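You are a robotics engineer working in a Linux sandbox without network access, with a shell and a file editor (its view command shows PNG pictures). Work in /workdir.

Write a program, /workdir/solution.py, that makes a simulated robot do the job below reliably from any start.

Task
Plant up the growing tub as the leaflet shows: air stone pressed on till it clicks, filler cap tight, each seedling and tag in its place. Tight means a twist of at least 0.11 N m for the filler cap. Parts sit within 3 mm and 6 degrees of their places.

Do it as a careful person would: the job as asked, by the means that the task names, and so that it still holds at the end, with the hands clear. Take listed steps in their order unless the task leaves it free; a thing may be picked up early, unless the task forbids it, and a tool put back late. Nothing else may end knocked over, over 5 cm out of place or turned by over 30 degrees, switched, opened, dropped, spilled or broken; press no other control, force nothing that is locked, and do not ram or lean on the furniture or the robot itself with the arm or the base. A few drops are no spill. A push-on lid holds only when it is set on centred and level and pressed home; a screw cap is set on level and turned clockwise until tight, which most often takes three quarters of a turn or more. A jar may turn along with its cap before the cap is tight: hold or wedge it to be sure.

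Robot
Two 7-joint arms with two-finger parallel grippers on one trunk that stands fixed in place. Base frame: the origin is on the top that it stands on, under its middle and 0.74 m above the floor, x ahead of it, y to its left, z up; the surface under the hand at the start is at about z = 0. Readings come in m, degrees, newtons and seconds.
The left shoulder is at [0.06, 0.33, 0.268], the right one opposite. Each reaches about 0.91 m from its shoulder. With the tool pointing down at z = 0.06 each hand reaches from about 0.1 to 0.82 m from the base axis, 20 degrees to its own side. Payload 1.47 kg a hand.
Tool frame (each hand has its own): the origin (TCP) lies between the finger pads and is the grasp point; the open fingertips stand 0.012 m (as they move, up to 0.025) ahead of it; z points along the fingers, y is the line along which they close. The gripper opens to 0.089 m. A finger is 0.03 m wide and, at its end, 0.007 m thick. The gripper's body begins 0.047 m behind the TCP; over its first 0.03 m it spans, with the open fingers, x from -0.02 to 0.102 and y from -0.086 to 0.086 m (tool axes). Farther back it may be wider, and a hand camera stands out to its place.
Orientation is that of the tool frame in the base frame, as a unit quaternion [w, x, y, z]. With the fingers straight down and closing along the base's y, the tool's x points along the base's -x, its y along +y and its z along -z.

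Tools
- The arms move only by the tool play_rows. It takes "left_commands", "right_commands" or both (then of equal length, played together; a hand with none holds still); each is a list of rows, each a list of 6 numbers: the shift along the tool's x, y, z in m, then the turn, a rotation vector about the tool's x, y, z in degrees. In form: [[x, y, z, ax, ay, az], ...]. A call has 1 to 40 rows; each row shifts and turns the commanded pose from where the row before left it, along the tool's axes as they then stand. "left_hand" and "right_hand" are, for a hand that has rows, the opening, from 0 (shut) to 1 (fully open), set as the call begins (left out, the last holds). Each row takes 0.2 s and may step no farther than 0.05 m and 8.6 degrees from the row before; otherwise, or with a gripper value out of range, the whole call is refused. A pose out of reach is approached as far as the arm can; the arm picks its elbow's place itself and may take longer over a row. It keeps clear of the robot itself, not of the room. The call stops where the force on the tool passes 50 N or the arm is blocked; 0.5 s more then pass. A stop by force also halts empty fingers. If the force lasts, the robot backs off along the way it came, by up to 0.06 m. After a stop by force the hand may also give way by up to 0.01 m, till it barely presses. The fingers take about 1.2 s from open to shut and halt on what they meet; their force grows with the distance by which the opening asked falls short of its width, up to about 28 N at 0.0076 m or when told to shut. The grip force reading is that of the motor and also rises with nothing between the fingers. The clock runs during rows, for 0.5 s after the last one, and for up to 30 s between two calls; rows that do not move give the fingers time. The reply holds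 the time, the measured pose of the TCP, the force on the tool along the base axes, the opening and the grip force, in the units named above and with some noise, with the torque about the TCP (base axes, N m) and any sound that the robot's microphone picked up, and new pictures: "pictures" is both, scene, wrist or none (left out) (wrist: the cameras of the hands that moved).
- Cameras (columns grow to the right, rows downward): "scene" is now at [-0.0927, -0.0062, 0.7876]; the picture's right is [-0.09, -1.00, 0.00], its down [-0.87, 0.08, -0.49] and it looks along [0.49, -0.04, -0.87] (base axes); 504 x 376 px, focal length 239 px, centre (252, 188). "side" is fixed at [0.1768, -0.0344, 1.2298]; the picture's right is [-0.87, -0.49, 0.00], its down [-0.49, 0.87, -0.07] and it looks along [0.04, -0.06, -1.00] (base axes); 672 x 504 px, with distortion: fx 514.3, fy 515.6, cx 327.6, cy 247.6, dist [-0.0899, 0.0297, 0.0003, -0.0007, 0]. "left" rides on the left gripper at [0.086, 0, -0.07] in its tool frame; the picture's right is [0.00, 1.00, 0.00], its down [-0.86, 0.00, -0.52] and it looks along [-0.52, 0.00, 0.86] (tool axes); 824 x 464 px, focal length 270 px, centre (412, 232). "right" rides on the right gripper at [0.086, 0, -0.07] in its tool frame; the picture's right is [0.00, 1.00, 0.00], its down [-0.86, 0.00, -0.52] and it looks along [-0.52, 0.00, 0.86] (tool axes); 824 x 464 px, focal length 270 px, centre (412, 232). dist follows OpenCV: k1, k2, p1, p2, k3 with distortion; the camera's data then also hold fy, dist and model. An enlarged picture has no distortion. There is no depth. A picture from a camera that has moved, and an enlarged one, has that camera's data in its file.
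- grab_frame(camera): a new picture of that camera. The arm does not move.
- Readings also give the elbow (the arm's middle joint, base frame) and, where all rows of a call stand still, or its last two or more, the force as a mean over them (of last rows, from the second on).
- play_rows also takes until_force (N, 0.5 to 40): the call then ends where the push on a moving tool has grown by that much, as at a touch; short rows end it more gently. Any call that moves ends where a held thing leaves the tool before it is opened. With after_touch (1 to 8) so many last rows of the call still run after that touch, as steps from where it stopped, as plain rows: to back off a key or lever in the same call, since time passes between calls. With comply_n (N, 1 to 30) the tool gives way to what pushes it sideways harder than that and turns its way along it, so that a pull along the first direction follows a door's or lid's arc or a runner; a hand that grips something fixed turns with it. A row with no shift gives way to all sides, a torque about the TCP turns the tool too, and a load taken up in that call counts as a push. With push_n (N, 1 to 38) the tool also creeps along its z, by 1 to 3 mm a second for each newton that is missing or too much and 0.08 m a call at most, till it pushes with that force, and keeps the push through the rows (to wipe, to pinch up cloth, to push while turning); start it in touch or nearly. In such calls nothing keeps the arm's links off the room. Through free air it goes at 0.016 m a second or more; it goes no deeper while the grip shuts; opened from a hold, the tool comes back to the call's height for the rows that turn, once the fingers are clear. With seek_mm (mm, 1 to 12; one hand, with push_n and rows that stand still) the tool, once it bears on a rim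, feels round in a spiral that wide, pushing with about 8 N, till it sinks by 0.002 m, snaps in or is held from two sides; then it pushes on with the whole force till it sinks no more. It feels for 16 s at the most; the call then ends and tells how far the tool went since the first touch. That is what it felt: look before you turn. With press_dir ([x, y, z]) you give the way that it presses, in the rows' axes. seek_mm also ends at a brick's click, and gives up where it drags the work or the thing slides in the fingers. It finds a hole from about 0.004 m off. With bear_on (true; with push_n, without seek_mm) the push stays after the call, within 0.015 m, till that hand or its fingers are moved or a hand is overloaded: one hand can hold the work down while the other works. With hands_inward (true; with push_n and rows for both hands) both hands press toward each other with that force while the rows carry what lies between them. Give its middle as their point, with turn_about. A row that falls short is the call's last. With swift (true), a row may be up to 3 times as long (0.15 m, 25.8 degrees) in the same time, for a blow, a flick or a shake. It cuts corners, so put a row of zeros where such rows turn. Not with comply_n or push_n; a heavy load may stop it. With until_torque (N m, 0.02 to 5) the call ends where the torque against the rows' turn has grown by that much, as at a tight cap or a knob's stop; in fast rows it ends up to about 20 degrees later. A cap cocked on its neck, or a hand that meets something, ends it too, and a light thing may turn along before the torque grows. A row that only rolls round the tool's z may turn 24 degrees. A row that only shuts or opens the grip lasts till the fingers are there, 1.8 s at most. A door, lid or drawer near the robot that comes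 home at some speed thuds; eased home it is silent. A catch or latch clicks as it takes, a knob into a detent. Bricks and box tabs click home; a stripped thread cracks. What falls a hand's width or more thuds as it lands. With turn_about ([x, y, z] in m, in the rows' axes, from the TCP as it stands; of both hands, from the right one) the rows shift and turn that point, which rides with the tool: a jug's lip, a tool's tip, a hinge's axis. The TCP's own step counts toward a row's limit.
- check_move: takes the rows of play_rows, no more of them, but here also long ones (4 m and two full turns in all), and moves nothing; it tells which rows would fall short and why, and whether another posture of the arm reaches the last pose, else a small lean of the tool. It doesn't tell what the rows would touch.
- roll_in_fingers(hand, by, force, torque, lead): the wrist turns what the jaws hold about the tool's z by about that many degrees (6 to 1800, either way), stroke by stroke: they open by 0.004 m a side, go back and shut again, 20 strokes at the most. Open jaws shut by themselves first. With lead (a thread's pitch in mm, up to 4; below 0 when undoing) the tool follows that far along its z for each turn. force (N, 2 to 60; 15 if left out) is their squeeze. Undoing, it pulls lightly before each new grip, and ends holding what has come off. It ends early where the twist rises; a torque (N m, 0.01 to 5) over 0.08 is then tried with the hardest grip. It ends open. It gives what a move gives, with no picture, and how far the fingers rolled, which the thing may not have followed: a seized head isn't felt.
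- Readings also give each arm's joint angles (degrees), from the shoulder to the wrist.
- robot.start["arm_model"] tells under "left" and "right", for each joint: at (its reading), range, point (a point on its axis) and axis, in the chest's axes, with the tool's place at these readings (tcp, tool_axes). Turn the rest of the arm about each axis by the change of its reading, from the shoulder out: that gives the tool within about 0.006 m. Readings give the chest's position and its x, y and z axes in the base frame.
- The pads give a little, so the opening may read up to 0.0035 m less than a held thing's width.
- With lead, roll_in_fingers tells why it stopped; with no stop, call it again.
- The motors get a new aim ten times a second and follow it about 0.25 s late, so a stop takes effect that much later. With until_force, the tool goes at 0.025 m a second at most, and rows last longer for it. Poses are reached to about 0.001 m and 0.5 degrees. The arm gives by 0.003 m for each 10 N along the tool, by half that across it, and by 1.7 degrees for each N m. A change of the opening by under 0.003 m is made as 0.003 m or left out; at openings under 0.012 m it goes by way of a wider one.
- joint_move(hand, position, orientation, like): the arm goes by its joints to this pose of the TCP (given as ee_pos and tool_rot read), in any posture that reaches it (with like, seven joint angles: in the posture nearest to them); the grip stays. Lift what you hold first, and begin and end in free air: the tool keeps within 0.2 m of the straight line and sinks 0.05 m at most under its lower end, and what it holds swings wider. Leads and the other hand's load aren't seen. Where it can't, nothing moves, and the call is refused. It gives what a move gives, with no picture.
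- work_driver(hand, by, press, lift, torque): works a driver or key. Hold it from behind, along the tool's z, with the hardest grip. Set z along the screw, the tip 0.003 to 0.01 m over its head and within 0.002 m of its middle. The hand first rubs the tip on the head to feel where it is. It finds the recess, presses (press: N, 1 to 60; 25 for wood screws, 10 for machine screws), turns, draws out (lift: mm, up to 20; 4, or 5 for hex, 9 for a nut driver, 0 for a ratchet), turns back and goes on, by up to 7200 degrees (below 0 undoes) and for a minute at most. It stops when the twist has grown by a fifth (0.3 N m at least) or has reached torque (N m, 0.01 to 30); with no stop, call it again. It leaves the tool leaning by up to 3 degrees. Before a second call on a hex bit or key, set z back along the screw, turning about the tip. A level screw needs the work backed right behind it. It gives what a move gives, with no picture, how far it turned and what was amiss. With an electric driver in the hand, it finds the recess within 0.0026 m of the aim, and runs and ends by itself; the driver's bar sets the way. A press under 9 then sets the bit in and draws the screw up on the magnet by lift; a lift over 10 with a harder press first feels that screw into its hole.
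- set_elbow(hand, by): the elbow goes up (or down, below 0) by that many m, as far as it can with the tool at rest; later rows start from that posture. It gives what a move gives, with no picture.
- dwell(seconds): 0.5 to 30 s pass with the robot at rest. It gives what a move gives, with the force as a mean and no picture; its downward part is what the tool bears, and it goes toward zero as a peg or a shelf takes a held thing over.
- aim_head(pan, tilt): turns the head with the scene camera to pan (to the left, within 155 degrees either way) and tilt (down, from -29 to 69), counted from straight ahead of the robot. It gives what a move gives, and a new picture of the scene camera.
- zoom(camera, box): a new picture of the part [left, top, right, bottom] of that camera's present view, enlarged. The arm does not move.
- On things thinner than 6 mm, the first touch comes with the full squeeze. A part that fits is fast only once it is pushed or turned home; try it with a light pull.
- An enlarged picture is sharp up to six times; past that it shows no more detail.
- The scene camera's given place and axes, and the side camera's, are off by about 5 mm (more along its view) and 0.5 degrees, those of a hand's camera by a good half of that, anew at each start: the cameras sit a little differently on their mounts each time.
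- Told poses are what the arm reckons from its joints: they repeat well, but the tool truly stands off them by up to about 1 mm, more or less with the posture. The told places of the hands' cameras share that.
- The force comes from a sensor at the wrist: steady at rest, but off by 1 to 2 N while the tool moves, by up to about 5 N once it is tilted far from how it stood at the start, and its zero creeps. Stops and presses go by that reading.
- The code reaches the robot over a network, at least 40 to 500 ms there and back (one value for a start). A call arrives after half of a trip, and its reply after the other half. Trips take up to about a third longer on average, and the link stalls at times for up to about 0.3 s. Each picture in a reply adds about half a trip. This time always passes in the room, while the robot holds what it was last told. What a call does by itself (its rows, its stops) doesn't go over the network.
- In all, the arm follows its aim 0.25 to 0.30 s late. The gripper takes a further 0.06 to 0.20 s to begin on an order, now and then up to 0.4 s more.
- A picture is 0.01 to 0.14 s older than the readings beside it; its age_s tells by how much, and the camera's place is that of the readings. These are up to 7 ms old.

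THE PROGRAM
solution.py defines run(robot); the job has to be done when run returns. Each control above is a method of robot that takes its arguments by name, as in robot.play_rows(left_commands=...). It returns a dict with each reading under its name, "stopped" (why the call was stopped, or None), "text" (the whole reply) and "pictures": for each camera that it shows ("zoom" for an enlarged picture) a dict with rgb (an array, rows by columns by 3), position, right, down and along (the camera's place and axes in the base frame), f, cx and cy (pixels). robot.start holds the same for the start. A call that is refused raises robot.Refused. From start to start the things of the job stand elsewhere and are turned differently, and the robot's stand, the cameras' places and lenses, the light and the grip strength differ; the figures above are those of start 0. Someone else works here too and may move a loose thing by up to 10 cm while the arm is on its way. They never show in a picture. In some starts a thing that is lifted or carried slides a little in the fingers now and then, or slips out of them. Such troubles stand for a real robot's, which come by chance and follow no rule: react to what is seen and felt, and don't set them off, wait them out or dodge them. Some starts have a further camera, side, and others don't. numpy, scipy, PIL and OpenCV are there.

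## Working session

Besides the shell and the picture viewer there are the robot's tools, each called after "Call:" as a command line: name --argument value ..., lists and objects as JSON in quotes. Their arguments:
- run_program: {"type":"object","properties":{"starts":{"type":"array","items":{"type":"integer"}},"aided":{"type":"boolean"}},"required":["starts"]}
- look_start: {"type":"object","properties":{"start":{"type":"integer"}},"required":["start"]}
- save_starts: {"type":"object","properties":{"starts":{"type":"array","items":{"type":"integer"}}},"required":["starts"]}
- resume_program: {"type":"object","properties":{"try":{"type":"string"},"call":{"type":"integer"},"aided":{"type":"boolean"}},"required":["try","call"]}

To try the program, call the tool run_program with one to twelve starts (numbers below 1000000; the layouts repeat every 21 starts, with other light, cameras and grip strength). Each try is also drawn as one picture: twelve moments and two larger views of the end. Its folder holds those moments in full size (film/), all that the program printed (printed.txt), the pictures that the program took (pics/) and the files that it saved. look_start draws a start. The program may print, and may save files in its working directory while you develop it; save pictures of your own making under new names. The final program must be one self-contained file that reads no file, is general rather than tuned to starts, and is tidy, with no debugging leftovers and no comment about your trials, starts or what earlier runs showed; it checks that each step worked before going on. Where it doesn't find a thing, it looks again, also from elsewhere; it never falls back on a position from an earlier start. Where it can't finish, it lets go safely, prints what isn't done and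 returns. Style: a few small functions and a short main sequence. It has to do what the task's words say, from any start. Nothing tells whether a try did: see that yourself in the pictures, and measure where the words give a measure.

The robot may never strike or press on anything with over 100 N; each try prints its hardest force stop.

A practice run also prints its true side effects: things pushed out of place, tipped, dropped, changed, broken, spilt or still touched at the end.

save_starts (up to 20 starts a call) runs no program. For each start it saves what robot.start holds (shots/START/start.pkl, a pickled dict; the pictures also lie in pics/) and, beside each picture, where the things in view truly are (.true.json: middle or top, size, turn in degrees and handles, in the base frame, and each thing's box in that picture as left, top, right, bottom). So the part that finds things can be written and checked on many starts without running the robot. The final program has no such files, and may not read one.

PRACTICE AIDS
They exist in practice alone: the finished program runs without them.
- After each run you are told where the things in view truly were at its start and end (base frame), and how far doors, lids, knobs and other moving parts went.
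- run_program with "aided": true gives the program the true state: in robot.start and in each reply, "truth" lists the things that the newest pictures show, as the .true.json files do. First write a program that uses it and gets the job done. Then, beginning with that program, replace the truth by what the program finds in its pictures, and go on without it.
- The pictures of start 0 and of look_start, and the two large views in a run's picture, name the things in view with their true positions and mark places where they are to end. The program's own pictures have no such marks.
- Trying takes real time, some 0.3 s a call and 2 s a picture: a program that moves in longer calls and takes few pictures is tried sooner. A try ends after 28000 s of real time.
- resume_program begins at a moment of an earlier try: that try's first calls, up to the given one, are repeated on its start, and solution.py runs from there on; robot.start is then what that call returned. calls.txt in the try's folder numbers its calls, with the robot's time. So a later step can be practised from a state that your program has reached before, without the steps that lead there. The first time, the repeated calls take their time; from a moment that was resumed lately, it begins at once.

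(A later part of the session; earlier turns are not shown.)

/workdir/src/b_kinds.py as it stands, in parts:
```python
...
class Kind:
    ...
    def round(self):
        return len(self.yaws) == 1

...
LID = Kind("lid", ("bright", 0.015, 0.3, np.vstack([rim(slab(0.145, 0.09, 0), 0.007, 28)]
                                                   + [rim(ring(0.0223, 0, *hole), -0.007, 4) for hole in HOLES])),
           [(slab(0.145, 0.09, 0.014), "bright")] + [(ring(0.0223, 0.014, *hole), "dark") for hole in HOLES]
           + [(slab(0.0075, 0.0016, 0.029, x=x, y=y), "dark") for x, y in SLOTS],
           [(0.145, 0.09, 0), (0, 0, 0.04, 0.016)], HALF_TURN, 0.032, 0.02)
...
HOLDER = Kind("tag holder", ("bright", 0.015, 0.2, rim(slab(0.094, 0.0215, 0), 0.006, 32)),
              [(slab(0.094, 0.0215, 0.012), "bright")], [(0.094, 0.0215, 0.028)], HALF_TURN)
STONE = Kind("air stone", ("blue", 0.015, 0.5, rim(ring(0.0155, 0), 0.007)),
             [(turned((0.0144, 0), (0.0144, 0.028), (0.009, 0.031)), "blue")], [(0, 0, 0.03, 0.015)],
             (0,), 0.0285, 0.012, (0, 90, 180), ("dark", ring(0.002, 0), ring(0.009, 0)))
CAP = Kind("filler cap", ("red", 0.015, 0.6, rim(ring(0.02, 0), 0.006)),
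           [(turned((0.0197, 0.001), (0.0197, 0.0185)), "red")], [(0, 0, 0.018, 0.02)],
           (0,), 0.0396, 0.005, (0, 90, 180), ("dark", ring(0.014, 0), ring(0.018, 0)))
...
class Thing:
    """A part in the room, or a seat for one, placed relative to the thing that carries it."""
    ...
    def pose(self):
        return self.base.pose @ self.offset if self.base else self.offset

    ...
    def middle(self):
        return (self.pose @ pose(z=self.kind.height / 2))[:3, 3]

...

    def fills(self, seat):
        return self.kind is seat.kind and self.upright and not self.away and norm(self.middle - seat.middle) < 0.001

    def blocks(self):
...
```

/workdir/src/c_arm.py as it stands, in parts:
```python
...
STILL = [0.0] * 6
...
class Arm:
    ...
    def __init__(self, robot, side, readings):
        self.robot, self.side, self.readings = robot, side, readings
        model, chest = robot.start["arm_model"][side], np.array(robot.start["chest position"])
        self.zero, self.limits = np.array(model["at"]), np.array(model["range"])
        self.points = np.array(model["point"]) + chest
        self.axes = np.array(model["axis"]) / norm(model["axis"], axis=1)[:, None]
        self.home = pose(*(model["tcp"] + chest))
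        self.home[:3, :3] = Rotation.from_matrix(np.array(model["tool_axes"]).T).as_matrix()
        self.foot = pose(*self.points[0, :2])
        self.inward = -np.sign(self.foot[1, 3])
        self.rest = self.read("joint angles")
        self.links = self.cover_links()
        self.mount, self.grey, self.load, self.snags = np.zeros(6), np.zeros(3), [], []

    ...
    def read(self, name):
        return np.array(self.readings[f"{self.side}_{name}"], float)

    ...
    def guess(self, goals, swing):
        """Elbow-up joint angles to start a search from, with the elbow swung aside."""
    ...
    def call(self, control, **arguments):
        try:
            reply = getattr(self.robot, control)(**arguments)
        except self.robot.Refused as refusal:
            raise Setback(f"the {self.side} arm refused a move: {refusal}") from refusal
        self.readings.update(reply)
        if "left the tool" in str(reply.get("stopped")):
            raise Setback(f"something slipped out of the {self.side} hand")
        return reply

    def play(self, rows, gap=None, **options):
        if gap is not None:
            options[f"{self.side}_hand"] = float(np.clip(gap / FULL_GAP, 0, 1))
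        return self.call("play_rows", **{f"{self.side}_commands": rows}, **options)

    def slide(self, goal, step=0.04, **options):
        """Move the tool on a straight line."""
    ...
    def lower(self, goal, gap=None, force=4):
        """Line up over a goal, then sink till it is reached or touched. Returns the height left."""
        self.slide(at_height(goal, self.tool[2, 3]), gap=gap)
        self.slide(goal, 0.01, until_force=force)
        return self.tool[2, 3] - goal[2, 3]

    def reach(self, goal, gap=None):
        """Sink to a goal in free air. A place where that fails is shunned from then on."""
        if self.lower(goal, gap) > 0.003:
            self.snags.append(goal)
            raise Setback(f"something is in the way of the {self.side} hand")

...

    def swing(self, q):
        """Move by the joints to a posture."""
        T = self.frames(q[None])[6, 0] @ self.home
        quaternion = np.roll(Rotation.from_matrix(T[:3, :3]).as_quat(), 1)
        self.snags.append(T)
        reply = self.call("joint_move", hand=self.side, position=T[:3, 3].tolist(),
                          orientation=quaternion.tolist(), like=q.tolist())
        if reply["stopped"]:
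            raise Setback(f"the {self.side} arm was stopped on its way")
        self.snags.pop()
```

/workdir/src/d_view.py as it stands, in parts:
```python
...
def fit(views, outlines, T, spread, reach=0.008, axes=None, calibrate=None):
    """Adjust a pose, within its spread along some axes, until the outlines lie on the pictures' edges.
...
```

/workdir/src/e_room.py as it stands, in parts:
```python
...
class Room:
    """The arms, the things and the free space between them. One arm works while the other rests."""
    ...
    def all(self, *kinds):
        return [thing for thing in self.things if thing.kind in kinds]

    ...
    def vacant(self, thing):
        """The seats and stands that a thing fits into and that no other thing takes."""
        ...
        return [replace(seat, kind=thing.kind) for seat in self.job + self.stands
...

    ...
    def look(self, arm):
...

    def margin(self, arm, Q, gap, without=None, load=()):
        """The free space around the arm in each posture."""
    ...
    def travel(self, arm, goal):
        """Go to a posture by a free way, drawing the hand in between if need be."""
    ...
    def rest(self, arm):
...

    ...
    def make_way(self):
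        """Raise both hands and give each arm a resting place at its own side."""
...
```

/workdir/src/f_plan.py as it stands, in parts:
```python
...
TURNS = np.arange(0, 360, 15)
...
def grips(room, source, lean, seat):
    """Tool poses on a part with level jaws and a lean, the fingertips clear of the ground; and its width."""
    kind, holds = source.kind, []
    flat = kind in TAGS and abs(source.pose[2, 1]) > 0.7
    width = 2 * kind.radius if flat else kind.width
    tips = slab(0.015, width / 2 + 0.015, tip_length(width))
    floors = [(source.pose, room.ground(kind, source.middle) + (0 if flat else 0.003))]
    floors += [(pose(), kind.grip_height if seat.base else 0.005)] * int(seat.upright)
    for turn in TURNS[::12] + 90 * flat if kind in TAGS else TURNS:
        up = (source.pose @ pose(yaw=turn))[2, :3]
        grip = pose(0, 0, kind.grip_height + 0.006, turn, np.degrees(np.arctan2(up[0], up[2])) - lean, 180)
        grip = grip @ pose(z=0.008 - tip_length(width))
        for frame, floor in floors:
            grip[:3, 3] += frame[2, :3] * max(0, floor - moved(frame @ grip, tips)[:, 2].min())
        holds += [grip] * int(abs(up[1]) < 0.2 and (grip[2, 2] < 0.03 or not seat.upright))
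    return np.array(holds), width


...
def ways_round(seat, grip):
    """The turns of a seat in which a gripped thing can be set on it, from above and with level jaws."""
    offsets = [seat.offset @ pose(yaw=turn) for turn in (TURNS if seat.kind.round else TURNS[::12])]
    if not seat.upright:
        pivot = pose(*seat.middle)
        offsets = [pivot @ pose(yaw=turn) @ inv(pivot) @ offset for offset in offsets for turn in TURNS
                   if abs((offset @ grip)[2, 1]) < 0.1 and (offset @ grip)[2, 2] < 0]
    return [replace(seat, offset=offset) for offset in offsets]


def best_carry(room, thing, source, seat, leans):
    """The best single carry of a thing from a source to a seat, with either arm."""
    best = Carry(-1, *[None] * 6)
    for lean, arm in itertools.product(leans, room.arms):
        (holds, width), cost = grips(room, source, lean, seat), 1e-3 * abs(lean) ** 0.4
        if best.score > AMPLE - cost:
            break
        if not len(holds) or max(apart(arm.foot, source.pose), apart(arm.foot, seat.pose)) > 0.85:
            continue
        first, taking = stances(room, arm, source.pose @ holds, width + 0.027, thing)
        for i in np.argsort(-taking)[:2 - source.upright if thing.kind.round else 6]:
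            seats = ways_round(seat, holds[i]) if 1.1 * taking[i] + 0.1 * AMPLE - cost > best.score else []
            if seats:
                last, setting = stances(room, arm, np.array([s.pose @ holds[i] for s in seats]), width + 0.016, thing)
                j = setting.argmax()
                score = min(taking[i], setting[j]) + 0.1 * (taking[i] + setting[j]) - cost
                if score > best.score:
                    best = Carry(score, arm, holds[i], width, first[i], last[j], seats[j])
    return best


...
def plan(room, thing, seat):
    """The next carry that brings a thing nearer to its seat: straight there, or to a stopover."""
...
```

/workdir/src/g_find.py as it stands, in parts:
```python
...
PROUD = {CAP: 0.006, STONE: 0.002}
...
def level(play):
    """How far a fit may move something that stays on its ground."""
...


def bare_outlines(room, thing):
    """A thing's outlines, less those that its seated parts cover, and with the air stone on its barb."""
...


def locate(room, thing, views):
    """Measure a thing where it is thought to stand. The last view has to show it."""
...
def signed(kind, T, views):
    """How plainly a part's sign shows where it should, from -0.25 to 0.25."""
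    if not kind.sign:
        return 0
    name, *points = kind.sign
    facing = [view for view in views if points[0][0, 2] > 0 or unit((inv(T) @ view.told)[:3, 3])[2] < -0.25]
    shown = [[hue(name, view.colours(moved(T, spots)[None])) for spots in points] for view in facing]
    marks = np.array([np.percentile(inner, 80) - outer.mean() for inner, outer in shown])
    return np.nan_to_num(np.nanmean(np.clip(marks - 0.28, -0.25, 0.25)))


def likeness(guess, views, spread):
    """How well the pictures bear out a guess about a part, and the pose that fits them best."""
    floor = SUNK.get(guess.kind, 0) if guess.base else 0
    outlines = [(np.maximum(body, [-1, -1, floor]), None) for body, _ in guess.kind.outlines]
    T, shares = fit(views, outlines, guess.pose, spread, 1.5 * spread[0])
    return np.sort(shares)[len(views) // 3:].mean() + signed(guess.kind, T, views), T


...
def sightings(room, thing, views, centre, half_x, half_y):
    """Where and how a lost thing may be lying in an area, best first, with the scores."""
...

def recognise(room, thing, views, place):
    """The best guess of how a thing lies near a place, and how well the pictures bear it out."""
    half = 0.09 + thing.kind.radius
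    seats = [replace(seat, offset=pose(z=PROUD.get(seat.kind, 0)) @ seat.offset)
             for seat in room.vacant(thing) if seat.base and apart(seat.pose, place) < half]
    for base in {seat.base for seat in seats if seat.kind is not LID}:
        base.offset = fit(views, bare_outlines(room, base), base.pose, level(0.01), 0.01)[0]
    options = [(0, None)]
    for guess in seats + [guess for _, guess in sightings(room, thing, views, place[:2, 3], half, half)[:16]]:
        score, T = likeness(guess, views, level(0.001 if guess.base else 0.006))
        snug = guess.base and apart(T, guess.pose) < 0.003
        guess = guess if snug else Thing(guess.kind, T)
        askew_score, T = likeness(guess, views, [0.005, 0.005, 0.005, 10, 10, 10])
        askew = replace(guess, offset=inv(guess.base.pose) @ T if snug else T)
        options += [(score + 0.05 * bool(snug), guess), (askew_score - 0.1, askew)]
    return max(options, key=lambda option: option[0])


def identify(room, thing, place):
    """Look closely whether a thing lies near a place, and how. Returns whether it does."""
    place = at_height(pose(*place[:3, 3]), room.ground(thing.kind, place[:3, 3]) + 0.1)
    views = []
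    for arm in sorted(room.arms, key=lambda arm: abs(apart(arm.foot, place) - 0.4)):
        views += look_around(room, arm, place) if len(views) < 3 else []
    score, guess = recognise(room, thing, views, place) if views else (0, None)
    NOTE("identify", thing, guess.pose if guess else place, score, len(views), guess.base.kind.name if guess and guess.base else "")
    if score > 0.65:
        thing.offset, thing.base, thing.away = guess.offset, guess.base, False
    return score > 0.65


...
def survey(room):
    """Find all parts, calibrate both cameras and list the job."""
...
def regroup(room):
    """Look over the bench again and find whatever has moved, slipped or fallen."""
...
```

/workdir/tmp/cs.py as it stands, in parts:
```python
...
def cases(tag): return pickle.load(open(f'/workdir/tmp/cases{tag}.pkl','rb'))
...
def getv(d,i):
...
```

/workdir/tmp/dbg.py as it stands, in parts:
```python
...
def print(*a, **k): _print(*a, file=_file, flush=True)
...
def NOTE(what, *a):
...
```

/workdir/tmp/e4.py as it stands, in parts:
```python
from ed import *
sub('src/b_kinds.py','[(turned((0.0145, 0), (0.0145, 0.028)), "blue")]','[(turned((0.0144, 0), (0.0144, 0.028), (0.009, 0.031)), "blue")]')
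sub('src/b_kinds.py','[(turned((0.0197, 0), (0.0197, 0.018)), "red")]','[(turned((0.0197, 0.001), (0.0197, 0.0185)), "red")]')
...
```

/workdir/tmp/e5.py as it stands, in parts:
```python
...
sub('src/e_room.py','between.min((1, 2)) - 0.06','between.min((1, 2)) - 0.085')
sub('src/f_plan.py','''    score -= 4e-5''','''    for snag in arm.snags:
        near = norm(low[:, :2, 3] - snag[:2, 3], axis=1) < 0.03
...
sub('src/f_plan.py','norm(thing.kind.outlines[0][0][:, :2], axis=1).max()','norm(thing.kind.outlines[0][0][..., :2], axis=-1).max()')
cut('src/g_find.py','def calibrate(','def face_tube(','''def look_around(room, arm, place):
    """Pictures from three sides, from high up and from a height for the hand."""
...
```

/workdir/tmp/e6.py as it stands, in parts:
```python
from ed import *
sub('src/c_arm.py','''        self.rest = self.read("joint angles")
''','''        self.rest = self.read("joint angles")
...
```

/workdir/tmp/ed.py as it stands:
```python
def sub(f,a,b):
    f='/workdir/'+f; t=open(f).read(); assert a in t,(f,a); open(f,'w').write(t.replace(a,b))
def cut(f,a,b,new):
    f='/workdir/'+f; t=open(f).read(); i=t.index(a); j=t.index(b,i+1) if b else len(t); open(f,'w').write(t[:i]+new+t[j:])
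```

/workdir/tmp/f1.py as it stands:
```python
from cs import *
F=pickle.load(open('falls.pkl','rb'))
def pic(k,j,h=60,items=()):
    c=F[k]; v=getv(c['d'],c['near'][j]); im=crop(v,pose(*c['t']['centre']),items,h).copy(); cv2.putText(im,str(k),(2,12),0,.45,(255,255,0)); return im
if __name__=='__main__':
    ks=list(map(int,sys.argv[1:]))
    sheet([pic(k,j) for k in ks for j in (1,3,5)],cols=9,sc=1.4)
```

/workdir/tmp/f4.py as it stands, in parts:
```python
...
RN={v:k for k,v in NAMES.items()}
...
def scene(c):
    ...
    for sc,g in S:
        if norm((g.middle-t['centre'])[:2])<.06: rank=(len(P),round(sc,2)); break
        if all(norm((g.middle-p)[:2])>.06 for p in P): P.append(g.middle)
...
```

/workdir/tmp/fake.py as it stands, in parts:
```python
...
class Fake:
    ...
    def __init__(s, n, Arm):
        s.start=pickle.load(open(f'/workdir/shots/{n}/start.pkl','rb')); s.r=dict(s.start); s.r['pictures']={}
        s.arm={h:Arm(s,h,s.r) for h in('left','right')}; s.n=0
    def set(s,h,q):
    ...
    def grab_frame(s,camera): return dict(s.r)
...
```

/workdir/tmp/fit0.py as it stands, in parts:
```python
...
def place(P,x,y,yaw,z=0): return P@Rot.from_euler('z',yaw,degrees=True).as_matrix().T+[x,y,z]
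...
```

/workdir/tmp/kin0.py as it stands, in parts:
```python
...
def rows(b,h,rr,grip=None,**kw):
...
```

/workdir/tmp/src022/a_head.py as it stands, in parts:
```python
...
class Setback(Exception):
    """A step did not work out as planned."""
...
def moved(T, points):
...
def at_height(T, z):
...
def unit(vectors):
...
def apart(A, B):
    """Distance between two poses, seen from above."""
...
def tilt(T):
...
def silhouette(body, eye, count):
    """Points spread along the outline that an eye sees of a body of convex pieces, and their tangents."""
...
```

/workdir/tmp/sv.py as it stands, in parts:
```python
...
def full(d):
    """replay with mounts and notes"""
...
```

```bash
cd /workdir/tmp; python3 - <<'E'
from ed import *
cut('src/g_find.py',"        score, T = likeness(guess, views, level(0.001","    return max(options",'''        score, T = likeness(guess, views, level(0.001 if guess.base else 0.006))
        if apart(T, guess.pose) < 0.003 or not guess.base:
            options.append((score, guess if guess.base else Thing(guess.kind, T)))
        score, T = likeness(replace(guess, offset=guess.within(T)), views, [0.007, 0.007, 0.005, 10, 10, 10])
        options.append((score - 0.1, replace(guess, offset=guess.within(T))))
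''')
sub('src/b_kinds.py','    def fills(self','''    def within(self, T):
        """A pose as seen from what carries this thing."""
        return inv(self.base.pose) @ T if self.base else T

    def fills(self''')
E
cat > f5.py <<'E'
from f4 import *
for k in map(int,sys.argv[1:]):
    c=F[k]; t=c['t']; kind=K[RN.get(t['name'],t['name'])]; room,far=scene(c)
    me=min(room.all(kind),key=lambda th:norm(th.middle-t['centre'])); me.away=True
    V=[getv(c['d'],i) for i in c['near']]
    print(k,t['centre'],[(o.kind.name,o.middle.round(3)) for o in room.things if norm(o.middle-t['centre'])<.07])
    S=sightings(room,me,V,t['centre'][:2],.09+kind.radius,.09+kind.radius)
    print('  ',len(S),[(round(float(s),2),int(tilt(g.pose)),int(norm(g.middle-t['centre'])*1e3)) for s,g in S[:30]])
    sc,g=recognise(room,me,V,pose(*t['centre'])); print('  ',sc,tilt(g.pose),g.middle-t['centre'],g.base and g.base.kind.name)
E
python3 f5.py 0 11 36 31 19 25 34 39 56
```

```text
0 [0.324, -0.352, 0.097] [('net pot', array([ 0.32, -0.35,  0.1 ]))]
   42 [(0.91, 0, 16), (0.9, 180, 11), (0.87, 74, 16), (0.87, 74, 14), (0.8, 0, 95), (0.79, 180, 100), (0.77, 74, 94), (0.76, 180, 95), (0.71, 74, 94), (0.71, 74, 102), (0.66, 0, 104), (0.55, 180, 67), (0.52, 0, 116), (0.52, 74, 127), (0.52, 74, 126), (0.5, 74, 116), (0.5, 74, 116), (0.48, 74, 72), (0.48, 74, 63), (0.46, 74, 157), (0.46, 74, 164), (0.46, 74, 172), (0.46, 74, 168), (0.43, 74, 107), (0.43, 74, 113), (0.41, 180, 129), (0.39, 0, 70), (0.37, 74, 162), (0.37, 74, 168), (0.36, 180, 135)]
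   0.6465621139534184 37.5999083347835 [-0.  0.  0.] None
11 [0.426, -0.381, 0.022] [('net pot', array([ 0.43, -0.38,  0.02]))]
   43 [(0.93, 180, 5), (0.86, 74, 5), (0.86, 74, 3), (0.85, 0, 6), (0.64, 180, 111), (0.57, 74, 125), (0.43, 74, 103), (0.43, 74, 109), (0.37, 74, 128), (0.37, 74, 125), (0.37, 74, 124), (0.37, 74, 115), (0.32, 74, 117), (0.32, 74, 109), (0.32, 180, 82), (0.32, 0, 106), (0.32, 74, 144), (0.32, 74, 135), (0.31, 74, 137), (0.31, 74, 130), (0.31, 74, 159), (0.31, 74, 154), (0.31, 74, 54), (0.31, 74, 51), (0.3, 74, 96), (0.3, 74, 105), (0.3, 74, 124), (0.3, 180, 98), (0.29, 74, 48), (0.29, 74, 41)]
   0.5756063307125421 9.994008016118354 [ 0.    0.   -0.01] None
36 [0.39, -0.026, 0.015] [('air stone', array([ 0.39, -0.03,  0.01]))]
   18 [(0.94, 0, 0), (0.85, 89, 1), (0.58, 89, 8), (0.54, 0, 119), (0.51, 0, 91), (0.5, 180, 1), (0.48, 89, 92), (0.43, 0, 99), (0.39, 180, 91), (0.38, 180, 103), (0.37, 89, 123), (0.37, 89, 105), (0.34, 89, 91), (0.33, 180, 119), (0.32, 180, 94), (0.23, 89, 115), (0.23, 89, 118), (0.19, 89, 114)]
   0.7191780821917808 0.0 [ 0. -0.  0.] None
31 [0.253, 0.092, 0.023] [('tub', array([0.21, 0.04, 0.04])), ('green seedling', array([0.25, 0.09, 0.02])), ('filler cap', array([0.21, 0.14, 0.01]))]
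   31 [(0.91, 86, 93), (0.77, 0, 46), (0.68, 86, 55), (0.65, 0, 67), (0.59, 86, 103), (0.5, 86, 82), (0.49, 0, 114), (0.46, 0, 58), (0.44, 86, 21), (0.43, 86, 15), (0.4, 0, 87), (0.4, 86, 82), (0.39, 0, 104), (0.39, 86, 79), (0.38, 0, 122), (0.37, 0, 107), (0.37, 86, 119), (0.36, 0, 44), (0.34, 86, 84), (0.32, 86, 88), (0.3, 0, 31), (0.28, 86, 100), (0.24, 86, 77), (0.23, 86, 148), (0.13, 86, 100), (0.12, 86, 110), (0.12, 86, 81), (0.09, 86, 75), (0.08, 86, 49), (0.05, 86, 124)]
   0.8180852050222319 86.0 [ 0.    0.05 -0.  ] None
19 [0.462, -0.625, 0.046] [('white tag', array([ 0.47, -0.58,  0.05])), ('orange tag', array([ 0.46, -0.62,  0.05]))]
   0 []
   0.7904570600632245 7.142492897719564 [ 0.    0.   -0.01] tag holder
25 [0.461, -0.316, 0.046] [('white tag', array([ 0.47, -0.36,  0.05])), ('white tag', array([ 0.46, -0.32,  0.05])), ('tag holder', array([ 0.47, -0.34,  0.01]))]
   16 [(0.39, 89, 105), (0.39, 89, 102), (0.38, 89, 60), (0.38, 89, 58), (0.35, 89, 76), (0.35, 89, 79), (0.35, 89, 60), (0.35, 89, 62), (0.32, 89, 46), (0.32, 89, 47), (0.29, 89, 53), (0.29, 89, 52), (0.29, 89, 93), (0.29, 89, 91), (0.29, 89, 81), (0.29, 89, 82)]
   0.5121243042671614 89.99999999999999 [ 0.01 -0.09 -0.04] None
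34 [0.347, -0.344, 0.046] [('white tag', array([ 0.37, -0.39,  0.05])), ('orange tag', array([ 0.33, -0.3 ,  0.05])), ('white tag', array([ 0.35, -0.34,  0.05])), ('tag holder', array([ 0.36, -0.37,  0.01]))]
   14 [(0.42, 89, 66), (0.42, 89, 63), (0.41, 89, 56), (0.41, 89, 54), (0.41, 89, 45), (0.41, 89, 45), (0.37, 89, 109), (0.37, 89, 112), (0.33, 89, 110), (0.33, 89, 108), (0.32, 89, 102), (0.32, 89, 101), (0.3, 89, 76), (0.3, 89, 74)]
   0.6176275289408201 8.066679792399869 [ 0.   -0.   -0.01] tag holder
39 [0.461, -0.216, 0.046] [('white tag', array([ 0.46, -0.22,  0.05])), ('white tag', array([ 0.47, -0.17,  0.05])), ('tag holder', array([ 0.46, -0.19,  0.01]))]
   8 [(0.44, 89, 105), (0.44, 89, 101), (0.38, 89, 45), (0.38, 89, 46), (0.38, 89, 75), (0.38, 89, 78), (0.3, 89, 57), (0.3, 89, 55)]
   0.5429025845896636 0.0 [0. 0. 0.] tag holder
56 [0.459, -0.17, 0.046] [('orange tag', array([ 0.46, -0.17,  0.05]))]
   0 []
   0.7490871258847538 10.806783175791498 [ 0.  0. -0.] tag holder
```

```bash
cd /workdir/tmp; python3 - <<'E'
from ed import *
cut('src/g_find.py','def recognise(','def identify(','''def recognise(room, thing, views, place):
    """The best guess of how a thing lies near a place, and how well the pictures bear it out."""
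    kind, half = thing.kind, 0.09 + thing.kind.radius
    guesses = [replace(seat, offset=seat.offset @ pose(z=PROUD.get(kind, 0), pitch=lean))
               for seat in room.vacant(thing) if seat.base and apart(seat.pose, place) < half
               for lean in ((0, -7, 7) if kind in TAGS else (0,))]
    for base in {guess.base for guess in guesses if kind is not LID}:
        base.offset = fit(views, bare_outlines(room, base), base.pose, level(0.01), 0.01)[0]
    for _, guess in sightings(room, thing, views, place[:2, 3], half, half)[:12]:
        lying = kind.round and 1 < tilt(guess.pose) < 179
        guesses += [guess.spun(turn) for turn in ((0, 45, 90, 135) if lying else (0,))]
    options = []
    for guess in guesses:
        score, T = likeness(guess, views, level(0.001 if guess.base else 0.006))
        options.append((score * (apart(T, guess.pose) < 0.003), guess) if guess.base else (score, Thing(kind, T)))
    for _, guess in sorted(options, key=lambda option: -option[0])[:12]:
        score, T = likeness(guess, views, [0.002, 0.002, 0.0005, 3, 4, 4] if guess.base else [0.006] * 3 + [10] * 3)
        options.append((score - 0.1, replace(guess, offset=inv(guess.base.pose) @ T if guess.base else T)))
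    return max(options, key=lambda option: option[0], default=(0, None))


''')
cut('src/b_kinds.py','    def within(','    def fills(','''    def spun(self, turn):
        """The same, turned about the vertical through its middle; for what nothing carries."""
        return replace(self, offset=pose(*self.middle, turn) @ pose(*-self.middle) @ self.offset)

''')
cut('src/f_plan.py','    offsets = [seat.offset @ pose(yaw=turn)','def best_carry','''    seats = [replace(seat, offset=seat.offset @ pose(yaw=turn)) for turn in (TURNS if seat.kind.round else TURNS[::12])]
    seats = [seat for seat in seats if abs((seat.pose @ grip)[2, 1]) < 0.2 and (seat.pose @ grip)[2, 2] < 0.03]
    return seats if seat.upright else [seat.spun(turn) for seat in seats for turn in TURNS]


''')
sub('src/f_plan.py','holds += [grip] * int(abs(up[1]) < 0.2 and (grip[2, 2] < 0.03 or not seat.upright))','holds += [grip] * int(abs(up[1]) < 0.2 and (grip[2, 2] < 0.03 or not seat.upright))')
sub('src/g_find.py','score > 0.65','score > 0.72')
sub('src/g_find.py','1.5 * spread[0])','0.004 + spread[0])')
E
sed -i 's/np.float64//' f4.py; sed -i 's/rank=(len(P),round(sc,2))/rank=(len(P),round(float(sc),2))/' f4.py
(timeout 570 python3 f4.py $(seq 0 29) > f4a.txt 2>&1 & timeout 570 python3 f4.py $(seq 30 61) > f4b.txt 2>&1; wait); cat f4a.txt f4b.txt | sed 's/far.*near//' | paste - -
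```

```text
0 net po 43  0.59 t74 e96  false 0.59 7s	1 green  86  0.97 t86 e1  false 0.37 9s
2 orange 90  0.36 t7 e122 lid false 0.36 3s	3 white  0  0.80 t0 e0 tag holder false 0.55 5s
5 purple 86  0.84 t86 e1  false 0.55 7s	6 filler 90  1.00 t90 e1  false 0.00 2s
7 green  86  1.12 t86 e1  false 0.67 7s	8 white  90  0.94 t90 e1  false 0.52 4s
9 net po 0  0.98 t0 e1  false 0.53 6s	10 purple 86  0.53 t0 e33  false 0.53 6s
11 net po 74  0.99 t74 e0  false 0.51 6s	12 orange 0  0.85 t0 e1 tag holder false 0.33 1s
13 filler 0  1.00 t0 e1  false 0.70 5s	15 white  0  0.82 t0 e1 tag holder false 0.52 4s
17 net po 0  0.84 t0 e2  false 0.55 6s	19 orange 6  0.71 t8 e2 tag holder false 0.00 1s
20 filler 0  1.00 t0 e1  false 0.00 1s	21 net po 0  0.97 t0 e1  false 0.49 7s
22 net po 0  0.96 t0 e2  false 0.50 5s	23 green  86  1.15 t86 e2  false 0.56 5s
24 orange 90  0.95 t90 e2  false 0.55 2s	25 white  3  0.51 t90 e99  false 0.51 6s
26 net po 74  0.98 t74 e1  false 0.51 9s	27 purple 86  0.55 t86 e24  false 0.55 6s
28 air st 0  0.85 t0 e1  false 0.51 4s	29 filler 180  1.17 t180 e1  false 0.38 4s
30 net po 74  0.99 t74 e0  false 0.53 9s	31 green  86  1.07 t86 e2  false 0.80 6s
32 orange 0  0.84 t0 e1 tag holder false 0.55 2s	33 net po 180  0.95 t180 e1  false 0.45 8s
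34 white  9  0.80 t7 e0 tag holder false 0.51 4s	35 purple 0  1.15 t0 e1  false 0.55 8s
36 air st 90  0.78 t89 e1  false 0.54 6s	37 filler 0  0.97 t0 e1  false 0.68 6s
39 white  8  0.78 t7 e0 tag holder false 0.53 4s	41 purple 0  1.11 t0 e1  false 0.50 8s
42 orange 90  0.88 t90 e2  false 0.36 2s	43 green  86  1.13 t86 e1  false 0.60 6s
44 net po 0  1.00 t0 e2  false 0.54 7s	45 orange 90  0.92 t90 e1  false 0.44 3s
46 purple 86  1.03 t86 e2  false 0.52 7s	47 white  0  0.80 t0 e0 tag holder false 0.54 5s
48 filler 0  1.06 t131 e4  false 0.00 2s	49 net po 74  0.96 t74 e1  false 0.47 8s
50 green  86  1.14 t86 e1  false 0.55 7s	51 white  103  0.83 t90 e8  false 0.55 6s
52 net po 180  0.97 t180 e1  false 0.55 4s	53 purple 86  0.93 t86 e1  false 0.52 6s
54 orange 90  0.94 t90 e1  false 0.26 1s	55 filler 0  1.00 t0 e1  false 0.00 1s
56 orange 9  0.86 t7 e1 tag holder false 0.53 1s	57 white  90  0.91 t90 e2  false 0.60 3s
58 net po 0  0.94 t0 e1  false 0.49 5s	59 purple 0  1.13 t0 e1  false 0.65 6s
60 air st 180  1.22 t180 e1  false 0.56 3s	61 filler 0  1.00 t0 e0  false 0.00 1s
```

```bash
cd /workdir/tmp; python3 - <<'E'
from ed import *
cut('src/g_find.py','    options = []\n','    return max(options','''    options = [(0, None)]
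    for guess in guesses:
        score, T = likeness(guess, views, level(0.001 if guess.base else 0.006))
        if not guess.base or apart(T, guess.pose) < 0.003:
            options.append((score, guess if guess.base else Thing(kind, T)))
    for guess in guesses if max(score for score, _ in options) < 0.88 else ():
        score, T = likeness(guess, views, [0.002, 0.002, 0.0005, 3, 4, 4] if guess.base else [0.006] * 3 + [10] * 3)
        options.append((score - 0.07, replace(guess, offset=inv(guess.base.pose) @ T if guess.base else T)))
''')
sub('src/g_find.py',', default=(0, None))',')')
sub('src/g_find.py','score > 0.72','score > 0.7')
sub('src/g_find.py','[2] < -0.25]','[2] < -0.35]')
sub('src/g_find.py','marks - 0.28, -0.25, 0.25)','marks - 0.26, -0.2, 0.1)')
sub('src/g_find.py','from -0.25 to 0.25','from -0.2 to 0.1')
E
(timeout 570 python3 f4.py $(seq 0 29) > f4a.txt 2>&1 & timeout 570 python3 f4.py $(seq 30 61) > f4b.txt 2>&1; wait); cat f4a.txt f4b.txt | sed 's/ [0-9]*s near//; s/false//' | paste - -
```

```text
0 net po 43 far (0, 0.99) 0.70 t42 e3   0.59 8s	1 green  86 far (4, 0.67) 0.86 t86 e1   0.39 9s
2 orange 90 far None 0.36 t7 e122 lid  0.36 2s	3 white  0 far (11, 0.38) 0.80 t0 e0 tag holder  0.57 4s
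5 purple 86 far (1, 0.73) 0.82 t86 e1   0.61 9s	6 filler 90 far (0, 0.99) 1.00 t90 e1   0.00 1s
7 green  86 far (2, 0.8) 0.97 t86 e1   0.69 7s	8 white  90 far (0, 0.68) 0.94 t90 e1   0.51 3s
9 net po 0 far (0, 0.93) 0.98 t0 e1   0.60 5s	10 purple 86 far (7, 0.59) 0.58 t104 e102   0.58 8s
11 net po 74 far (0, 0.93) 0.99 t74 e0   0.66 7s	12 orange 0 far None 0.85 t0 e1 tag holder  0.33 1s
13 filler 0 far (0, 0.96) 1.00 t0 e1   0.56 3s	15 white  0 far (15, 0.34) 0.82 t0 e1 tag holder  0.52 3s
17 net po 0 far (0, 0.94) 0.84 t0 e2   0.55 6s	19 orange 6 far None 0.74 t8 e2 tag holder  0.00 1s
20 filler 0 far (0, 0.99) 1.00 t0 e1   0.00 1s	21 net po 0 far (0, 0.9) 0.97 t0 e1   0.49 8s
22 net po 0 far (0, 0.95) 0.96 t0 e2   0.52 4s	23 green  86 far (1, 0.75) 1.00 t86 e2   0.60 2s
24 orange 90 far (0, 0.65) 0.95 t90 e2   0.55 1s	25 white  3 far (18, 0.37) 0.74 t1 e2 tag holder  0.53 5s
26 net po 74 far (0, 0.94) 0.98 t74 e1   0.51 11s	27 purple 86 far (2, 0.63) 0.53 t86 e24   0.53 12s
28 air st 0 far (5, 0.44) 0.85 t23 e8   0.55 7s	29 filler 180 far (0, 1.05) 1.02 t180 e1   0.43 4s
30 net po 74 far (0, 0.99) 0.99 t74 e0   0.53 7s	31 green  86 far (0, 0.92) 0.92 t86 e2   0.68 5s
32 orange 0 far None 0.84 t0 e1 tag holder  0.55 2s	33 net po 180 far (0, 0.92) 0.95 t180 e1   0.45 6s
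34 white  9 far (8, 0.42) 0.80 t7 e0 tag holder  0.56 3s	35 purple 0 far (0, 1.1) 1.06 t0 e1   0.53 8s
36 air st 90 far (0, 0.94) 0.97 t90 e1   0.64 5s	37 filler 0 far (0, 0.98) 0.97 t0 e1   0.57 5s
39 white  8 far (7, 0.39) 0.78 t7 e0 tag holder  0.53 3s	41 purple 0 far (0, 1.08) 1.03 t0 e1   0.52 8s
42 orange 90 far (0, 0.53) 0.88 t90 e2   0.39 2s	43 green  86 far (0, 0.78) 0.99 t86 e1   0.65 5s
44 net po 0 far (0, 0.98) 1.00 t0 e2   0.54 6s	45 orange 90 far (0, 0.54) 0.92 t90 e1   0.44 2s
46 purple 86 far (1, 0.72) 0.94 t86 e2   0.56 7s	47 white  0 far (11, 0.35) 0.80 t0 e0 tag holder  0.54 4s
48 filler 0 far (0, 0.99) 1.00 t0 e1   0.00 1s	49 net po 74 far (0, 0.93) 0.96 t74 e1   0.47 8s
50 green  86 far (2, 0.63) 1.02 t86 e1   0.57 5s	51 white  103 far (0, 0.58) 0.83 t90 e8   0.55 5s
52 net po 180 far (0, 0.82) 0.97 t180 e1   0.61 5s	53 purple 86 far (2, 0.72) 0.91 t86 e1   0.55 6s
54 orange 90 far (0, 0.67) 0.94 t90 e1   0.26 1s	55 filler 0 far (0, 0.99) 1.00 t0 e1   0.00 1s
56 orange 9 far None 0.86 t7 e1 tag holder  0.56 2s	57 white  90 far (0, 0.67) 0.91 t90 e2   0.60 4s
58 net po 0 far (0, 0.99) 0.94 t0 e1   0.49 6s	59 purple 0 far (0, 0.98) 1.04 t0 e1   0.59 9s
60 air st 180 far (0, 0.77) 1.07 t180 e1   0.56 3s	61 filler 0 far (0, 0.98) 1.00 t0 e0   0.00 1s
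```

```bash
cd /workdir/tmp; sed -i 's/for score, _ in options) < 0.88/for score, _ in options) < 0.8/; s/score - 0.07, replace/score - 0.05, replace/' ../src/g_find.py
grep -h -E "check lid|short lid|in hand lid" ../runs/02[12]*/notes.txt | grep -v "in hand" | cut -c1-110 | head -40; grep -h " rolled" ../runs/021*/notes.txt | tr '\n' ' '
cat > c1.py <<'E'
from cs import *
np.set_printoptions(precision=2,suppress=True,linewidth=200)
R=collections.defaultdict(list); C=cases('021')
for j,(d,i,w,n,P,T) in enumerate(C):
    k=K[n]
    if w!='check' or k in(LID,): continue
    v=getv(d,i); base=Thing(LID,pose()) if P[2,3]>.015 or k in TAGS else None
    g=Thing(k,P,base); s,T2=likeness(g,[v],level(.002))
    # the same seat before it was filled
    prev=[c for c in C[:j] if c[0]==d and c[2]=='check' and c[3]!='lid' and c[4][2,3]>.05]
    s0=likeness(g,[getv(d,prev[-1][1])],level(.002))[0] if prev and base else np.nan
    R[n,base is not None].append((s,apart(T2,P)*1e3,s0))
for k,A in sorted(R.items()): A=np.array(A); print(k,len(A),'true',np.sort(A[:,0])[:5],np.median(A[:,0]).round(2),'move',np.sort(A[:,1])[-3:],'empty',np.sort(A[np.isfinite(A[:,2]),2])[-5:])
E
python3 c1.py
```

```text
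[141] short lid d=[-0.1 -0.3  0.3] -0.3/0.1
[142] short lid d=[-1.3  7.6 -2.3] -1.3/0.7
[146] check lid d=[-2.4  8.7 -0.4] 0.6/0.2 ERR=[-0.6  0.2 -0.4] tilt 0 yaw -0.4 [1.]
[110] short lid d=[ 0.  -0.4  0. ] 0.0/0.2
[111] short lid d=[ 3.5  2.4 -4.2] -4.1/0.3
[115] check lid d=[ 3.1  3.8 -0.3] 4.4/0.1 ERR=[ 0.9  0.6 -0.3] tilt 0 yaw -0.0 [0.9919]
[110] short lid d=[-0.2  0.3  1.1] -0.0/0.3
[111] short lid d=[-8.9  4.3 -1.4] -3.0/0.8
[115] check lid d=[-10.4   5.2   0.7] 2.3/0.1 ERR=[0.3 1.  0.7] tilt 0 yaw 0.1 [0.996]
[109] short lid d=[-0.1  0.1  0.3] -0.3/0.2
[110] short lid d=[-4.9  1.8 -3.9] -4.0/0.5
[114] check lid d=[-5.   2.  -0.4] 0.3/0.1 ERR=[ 0.1 -0.2 -0.4] tilt 0 yaw -0.0 [0.9915]
[108] short lid d=[ 0.  -0.3  4.8] -0.1/0.6
[109] short lid d=[ 2.7  3.7 -4.6] -4.4/0.8
[113] check lid d=[1.7 4.1 0.6] 3.8/0.2 ERR=[0.3 0.3 0.6] tilt 0 yaw -0.3 [0.9947]
[110] short lid d=[ 0.5 -0.7  0.7] 0.1/0.1
[111] short lid d=[-4.1  6.7 -1.6] -0.9/0.6
[115] check lid d=[-4.6  7.  -0.2] -0.8/0.2 ERR=[-0.7 -0.3 -0.2] tilt 0 yaw -0.1 [1.]
[130] short lid d=[ 0.8 -0.6  1.3] 0.2/0.4
[131] short lid d=[-3.   7.7 -1.8] 2.1/0.7
[135] check lid d=[-3.1  7.7  0.7] -2.8/0.1 ERR=[-0.2  0.   0.7] tilt 0 yaw 0.1 [0.971]
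[159] short lid d=[ 0.7 -1.  -0.2] 0.1/0.4
[160] short lid d=[ 3.7  2.8 -4.8] 1.1/0.5
[164] check lid d=[ 2.2  3.8 -0.5] -0.1/0.0 ERR=[ 0.   0.4 -0.5] tilt 0 yaw -0.6 [0.9954]
[130] short lid d=[ 0.  -0.2  0.5] 0.2/0.3
[131] short lid d=[-5.7  4.7 -3. ] 4.1/0.8
[135] check lid d=[-6.3  5.7 -0.1] -5.7/0.1 ERR=[ 0.3 -0.1 -0.1] tilt 0 yaw 0.6 [0.9954]
[130] short lid d=[-0.2  0.1  0.5] 0.1/0.1
[131] short lid d=[-0.5  9.1 -2.7] -3.2/0.4
[135] check lid d=[-0.8  9.1 -0.2] 2.0/0.0 ERR=[-0.1 -0.9 -0.2] tilt 0 yaw -0.2 [0.9989]
[110] short lid d=[ 0.2 -0.5  0.1] 0.1/0.3
[111] short lid d=[ 2.1  3.9 -5.2] -1.8/0.1
[133] short lid d=[ 0.4 -0.4  4.5] -0.0/0.1
[134] short lid d=[ 0.8 -2.8  4.3] 1.3/0.4
[138] check lid d=[-0.7 -1.2  9.8] 7.4/0.2 ERR=[ 1.1  0.3 -0.2] tilt 0 yaw -0.1 [0.9958]
[110] short lid d=[-0.5  0.   3.7] -0.0/0.1
[111] short lid d=[-1.1  9.  -2.1] 2.0/0.3
[115] check lid d=[-1.3  9.3 -0.5] -1.0/0.0 ERR=[-0.2  0.4 -0.5] tilt 0 yaw -0.3 [0.9921]
[114] short lid d=[-0.3 -0.5 -0.3] -0.2/0.1
[118] check lid d=[ 0.5 -0.5 -1. ] -0.2/0.1 ERR=[ 0.1  0.6 -1. ] tilt 0 yaw -0.3 [1.]
[185] rolled 724.0 127.3 [134] rolled 718.0 130.9 [154] rolled 719.0 129.4 [155] rolled 730.0 128.7 [132] rolled 707.0 129.4 [133] rolled 694.0 129.0 [174] rolled 716.0 130.2 [184] rolled 698.0 130.4 [154] rolled 711.0 130.5 [133] rolled 719.0 130.2 ('air stone', False) 4 true [0.88 0.92 0.96 1.  ] 0.94 move [0.47 1.46 3.97] empty []
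('air stone', True) 12 true [0.86 0.89 0.89 0.9  0.92] 0.94 move [0.62 0.92 1.02] empty []
('filler cap', False) 4 true [1. 1. 1. 1.] 1.0 move [1.03 1.25 2.91] empty []
('filler cap', True) 10 true [0.93 0.94 0.98 1.   1.  ] 1.0 move [0.24 0.33 0.36] empty []
('green seedling', False) 1 true [1.03] 1.03 move [0.85] empty []
('green seedling', True) 12 true [0.65 0.68 0.77 0.81 0.84] 0.89 move [1.81 1.9  2.23] empty [0.52 0.61 0.64 0.64 0.67]
('net pot', False) 7 true [0.31 0.45 0.69 1.   1.  ] 1.0 move [4.24 6.07 6.9 ] empty []
('net pot', True) 32 true [1. 1. 1. 1. 1.] 1.0 move [1.62 1.8  1.9 ] empty [0.45 0.47 0.53 0.56 0.59]
('orange tag', True) 11 true [0.53 0.56 0.66 0.69 0.77] 0.79 move [3.14 3.32 3.81] empty [0.19 0.32 0.39 0.45 0.48]
('purple seedling', True) 12 true [0.71 0.76 0.9  0.91 0.91] 0.93 move [1.96 2.24 3.42] empty [0.5  0.5  0.52 0.92 0.92]
('white tag', True) 8 true [0.7  0.75 0.81 0.81 0.91] 0.86 move [1.62 2.5  4.14] empty [0.   0.2  0.31 0.36 0.45]
```

```bash
cd /workdir/tmp; cat > ../src/h_steps.py <<'E'


# ---------------------------------------------------------------- handling

NEAR = 0.042
PATIENCE = 18


def holds(carry):
    return abs(carry.arm.read("finger_gap") - carry.width) < min(0.005, 0.6 * carry.width)


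def check_hold(carry):
    if not holds(carry):
        raise Setback(f"the {carry.seat.kind.name} is not in the fingers")


def grip_seen(carry, view):
    """The grip as the picture shows it: the part may have slid between the fingers."""
    kind, tool = carry.seat.kind, carry.arm.tool
    if kind in TAGS:
        spread = [0, 0.001, 0, 0, 0, 0] if carry.width == kind.width else [0.002, 0.001, 0.001, 0, 4, 2]
    else:
        spread = [0.001] * 3 + [2 * (kind is LID)] * 2 + [0]
    outlines = [(body, None) for body, _ in kind.outlines]
    T, shares = fit([view], outlines, tool @ inv(carry.grip), spread, 0.006, axes=tool)
    NOTE("in hand", Thing(kind, tool @ inv(carry.grip)), T, shares)
    if shares[0] < 0.7 and kind is LID:
        raise Setback("the lid has shifted in the fingers")
    return inv(T) @ tool if shares[0] > 0.7 else carry.grip


def take(room, thing, carry):
    """Go down over a thing, measuring it on the way, and take hold of it."""
    arm, kind, views = carry.arm, thing.kind, []
    room.travel(arm, carry.first)
    top = kind.height - kind.grip_height if thing.upright else 0.03
    for rise in (0.06, 0.02):
        arm.reach(pose(z=top + rise) @ thing.pose @ carry.grip, carry.width + 0.027)
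        views.append(room.look(arm))
        locate(room, thing.base or thing, views)
    if carry.width == kind.width:
        arm.reach(thing.pose @ carry.grip)
    else:
        arm.reach(pose(z=0.004) @ thing.pose @ carry.grip, carry.width + 0.011)
        arm.slide(pose(z=-0.008) @ arm.tool, 0.001, until_force=2)
    arm.play([STILL], gap=0)
    check_hold(carry)
    footprint = silhouette(kind.outlines[0][0], np.array([0, 0, 99]), 24)[0] * [1, 1, 0]
    arm.load = [np.c_[moved(inv(carry.grip), footprint), np.full(len(footprint), 0.01)]]


def bring(room, carry):
    """Carry the held thing over its seat and let it down, feeling for the way in if it catches."""
    arm, kind, seat, views = carry.arm, carry.seat.kind, carry.seat, []
    arm.rise()
    room.travel(arm, carry.last)
    arm.clicked = False
    for rise in (NEAR, -0.006):
        check_hold(carry)
        views.append(room.look(arm))
        if seat.base and kind is not LID:
            locate(room, seat.base, views)
        goal = seat.pose @ grip_seen(carry, views[-1])
        arm.lower(pose(z=rise) @ goal, force=2 if kind in TAGS else 4)
    NOTE("short", seat, arm.tool @ inv(goal) @ seat.pose)
    proud = PROUD.get(kind, 0) if seat.base else 0
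    if seat.base and arm.tool[2, 3] > goal[2, 3] + proud + 0.003:
        arm.press(10, 2, seek_mm=4)
        NOTE("short", seat, arm.tool @ inv(goal) @ seat.pose)
    check_hold(carry)
    if not -0.005 < arm.tool[2, 3] - goal[2, 3] < proud + 0.005:
        raise Setback(f"the {kind.name} does not go down into its place")


def press_home(arm):
    for force in (22, 32):
        arm.press(force, 12)
        if arm.clicked:
            return
    raise Setback("the air stone did not click")


def screw_tight(arm):
    """Turn the cap till the torque is reached. A cap that jams early or never tightens is undone again."""
    rolled, tight = 0, False
    while not tight and rolled < 1500:
        reply = arm.call("roll_in_fingers", hand=arm.side, by=900, force=20, torque=0.2, lead=3)
        rolled, tight = rolled + max(float(reply["fingers rolled"]), 100), "torque asked for" in reply["text"]
        NOTE("rolled", rolled, arm.tool[2, 3] * 1000)
    if not tight or rolled < 400:
        arm.call("roll_in_fingers", hand=arm.side, by=-min(rolled + 200, 1000), force=20, lead=-3)
        raise Setback("the filler cap did not screw down")


def put_back(room, thing, carry):
    """Take a thing that is still held back to where it came from, or else set it down gently."""
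    try:
        check_hold(carry)
        bring(room, carry)
    except Setback:
        if holds(carry):
            carry.arm.lower(at_height(carry.arm.tool, 0.02), force=3)
    thing.offset, thing.base = carry.arm.tool @ inv(carry.grip), None


def check_seat(room, arm, thing, fallen):
    """Look whether a thing sits as it was put; in doubt, look more closely how it lies."""
    view = room.look(arm)
    if thing.kind is LID:
        T, shares = fit([view], LID.outlines, thing.pose, [0.01, 0.01, 0.005, 4, 2, 2])
        NOTE("check", thing, T, shares)
        if shares[0] < 0.7 or abs(T[2, 3] - thing.pose[2, 3]) > 0.003 or tilt(T) > 1.2:
            raise Setback("the lid does not sit level")
        return
    score, T = likeness(thing, [view], level(0.002))
    NOTE("check", thing, T, score)
    if (fallen or score < 0.65) and not identify(room, thing, thing.pose):
        raise Setback(f"the {thing.kind.name} is not where it was put")


def transfer(room, thing, carry):
    """Make one carry, fasten what needs it, let go and check the result."""
    arm, seat = carry.arm, carry.seat
    fasten = seat.base and {STONE: press_home, CAP: screw_tight}.get(thing.kind)
    if seat.base and thing.kind is LID:
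        room.travel(arm, carry.last)
        locate(room, seat.base, [room.look(arm)])
    try:
        take(room, thing, carry)
        origin, thing.away = replace(thing), True
        bring(room, carry)
        if fasten:
            fasten(arm)
    except Setback:
        if arm.load:
            put_back(room, thing, replace(carry, seat=origin, last=carry.first))
        raise
    finally:
        arm.let_go(carry.width + 0.016)
    thing.offset, thing.base, thing.away = seat.offset, seat.base, False
    if not fasten:
        check_seat(room, arm, thing, not origin.upright)


def settle(thing, seat):
    """Note that a thing has its place. From the lid on, the tub is measured by its lid."""
    if thing.kind is LID:
        thing.offset, thing.base = seat.pose, None
        seat.base.offset, seat.base.base = inv(seat.offset), thing
    else:
        thing.offset, thing.base = seat.offset, seat.base


def fill(room, seat):
    """Bring a part into a seat, by stopovers and through setbacks."""
    patience = PATIENCE
    while patience > 0:
        thing = None
        try:
            if any(thing.away for thing in room.things):
                regroup(room)
            for thing in room.all(seat.kind):
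                if thing.fills(seat):
                    return settle(thing, seat)
            spare = [thing for thing in room.all(seat.kind) if not any(map(thing.fills, room.job))]
            thing = min(spare, key=lambda thing: (thing.upright, apart(thing.pose, seat.pose)))
            carry = plan(room, thing, seat)
            NOTE("CARRY", thing.kind.name, carry.arm.side, tilt(thing.pose), "->", tilt(carry.seat.pose), "lean", 180 - tilt(thing.pose @ carry.grip), 180 - tilt(carry.seat.pose @ carry.grip), carry.score * 1000)
            transfer(room, thing, carry)
            patience -= 1
        except Setback as setback:
            print("SETBACK", setback)
            patience -= 3
            if thing:
                thing.away = True
    raise Setback(f"the {seat.kind.name} could not be put in its place")


def start(room):
    for _ in range(4):
        try:
            room.make_way()
            return survey(room)
        except Setback as setback:
            print("SETBACK", setback)
    raise Setback("the parts could not be found")


def run(robot):
    room = Room(robot)
    start(room)
    for seat in room.job:
        fill(room, seat)
    for arm in room.arms:
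        room.rest(arm)
    REC.grab_frame(camera="scene")
E
python3 - <<'E'
from ed import *
sub('src/c_arm.py','''    def swing(self, q):''','''    def press(self, force, rows, **options):
        """Push straight down for the time of so many rows."""
        self.play([STILL] * rows, push_n=force, press_dir=(-self.tool[2, :3]).tolist(), **options)

    def let_go(self, gap):
        self.load = []
        if self.read("finger_gap") < gap:
            self.play([STILL] * 2, gap=gap)
        self.rise()

    def swing(self, q):''')
sub('src/c_arm.py','''        self.readings.update(reply)
''','''        self.readings.update(reply)
        self.clicked |= "heard: snap" in reply["text"]
''')
sub('src/c_arm.py','self.mount, self.grey, self.load, self.snags = np.zeros(6), np.zeros(3), [], []','self.mount, self.grey, self.load, self.snags, self.clicked = np.zeros(6), np.zeros(3), [], [], False')
sub('src/b_kinds.py','''        return self.kind is seat.kind and self.upright and not self.away and norm(self.middle - seat.middle) < 0.001
''','''        off = np.abs(self.middle - seat.middle)
        return self.kind is seat.kind and tilt(self.pose) < 5 and norm(off) < 0.003 and off[2] < 0.0015
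''')
sub('tmp/fake.py',"s.r['pictures']={}","s.r['pictures']={}; s.r['text']=''")
E
cat > probe_drop2.py <<'E'

_bring = bring; DROPPED = set(); P_DROP = 0.45
def bring(room, carry):
    arm, kind = carry.arm, carry.seat.kind
    key = (kind.name, *carry.seat.pose[:2, 3].round(2))
    if not carry.seat.base or carry.seat.base.kind is HOLDER or key in DROPPED: return _bring(room, carry)
    DROPPED.add(key)
    if RNG.random() > P_DROP * (0.4 if kind is LID else 1.5 if kind in (STONE, CAP) else 1): return _bring(room, carry)
    mode = RNG.choice(["low", "high", "way", "way", "moving", "over"]); gap = carry.width + 0.02
    if mode == "low": arm.slide(at_height(arm.tool, arm.tool[2, 3] + RNG.uniform(0.04, 0.12)), 0.02)
    else: arm.rise()
    q0 = arm.read("joint angles")
    if mode in ("way", "moving"):
        q = q0 + RNG.uniform(0.1, 0.8) * (carry.last - q0)
        if room.margin(arm, np.linspace(q0, q, 20), gap, load=arm.load).min() > 0.004: arm.swing(q)
    if mode == "over": room.travel(arm, carry.last)
    if mode == "moving":
        goal = arm.tool; goal[:2, 3] += unit((carry.seat.pose - goal)[:2, 3]) * 0.04; arm.slide(goal, 0.012, gap=gap)
    else: arm.play([STILL] * 3, gap=gap)
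    arm.play([STILL], gap=0)
    print("DROP", kind.name, mode, arm.tool[:3, 3].round(3))
    check_hold(carry)
def _run(robot):
    global RNG
    RNG = np.random.default_rng(int(abs(robot.start["left_ee_pos"][0] * 1e4 + robot.start["pictures"]["left"]["f"] * 100)))
    globals()["PATIENCE"] = 12
    room = Room(robot); start(room)
    for seat in room.job:
        try: fill(room, seat)
        except Setback as s:
            print("GAVE UP", s); REC.grab_frame(camera="scene")
            if seat.kind is LID: return
            room.things = [t for t in room.things if not t.away]
            if not [t for t in room.all(seat.kind) if not any(map(t.fills, room.job))]: print("none left")
        except ValueError: print(traceback.format_exc())
    REC.grab_frame(camera="scene")
E
cd ..; sh build.sh; cd tmp; timeout 300 python3 pl2.py 3 7
```

```text
1282 solution.py
3: air[l 14] lid[l 14] fil[r-24 10][l 13] net[r12 10] net[r 12] net[r 14] net[r 14] pur[r12 10] gre[r 14] pur[r 12] gre[r 14] ora[r-12 11] ora[r 14] whi[r 14] whi[r 14] 40 10s
7: air[r-12 8] lid[r12 10] fil[r 10] net[r12 10] net[r 14] net[r-12 7] net[r 13] pur[r12 10] gre[r 14] pur[r-12 9] gre[r 14] ora[r 14] ora[r 14] whi[r12 10] whi[r 14] 34 5s
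```

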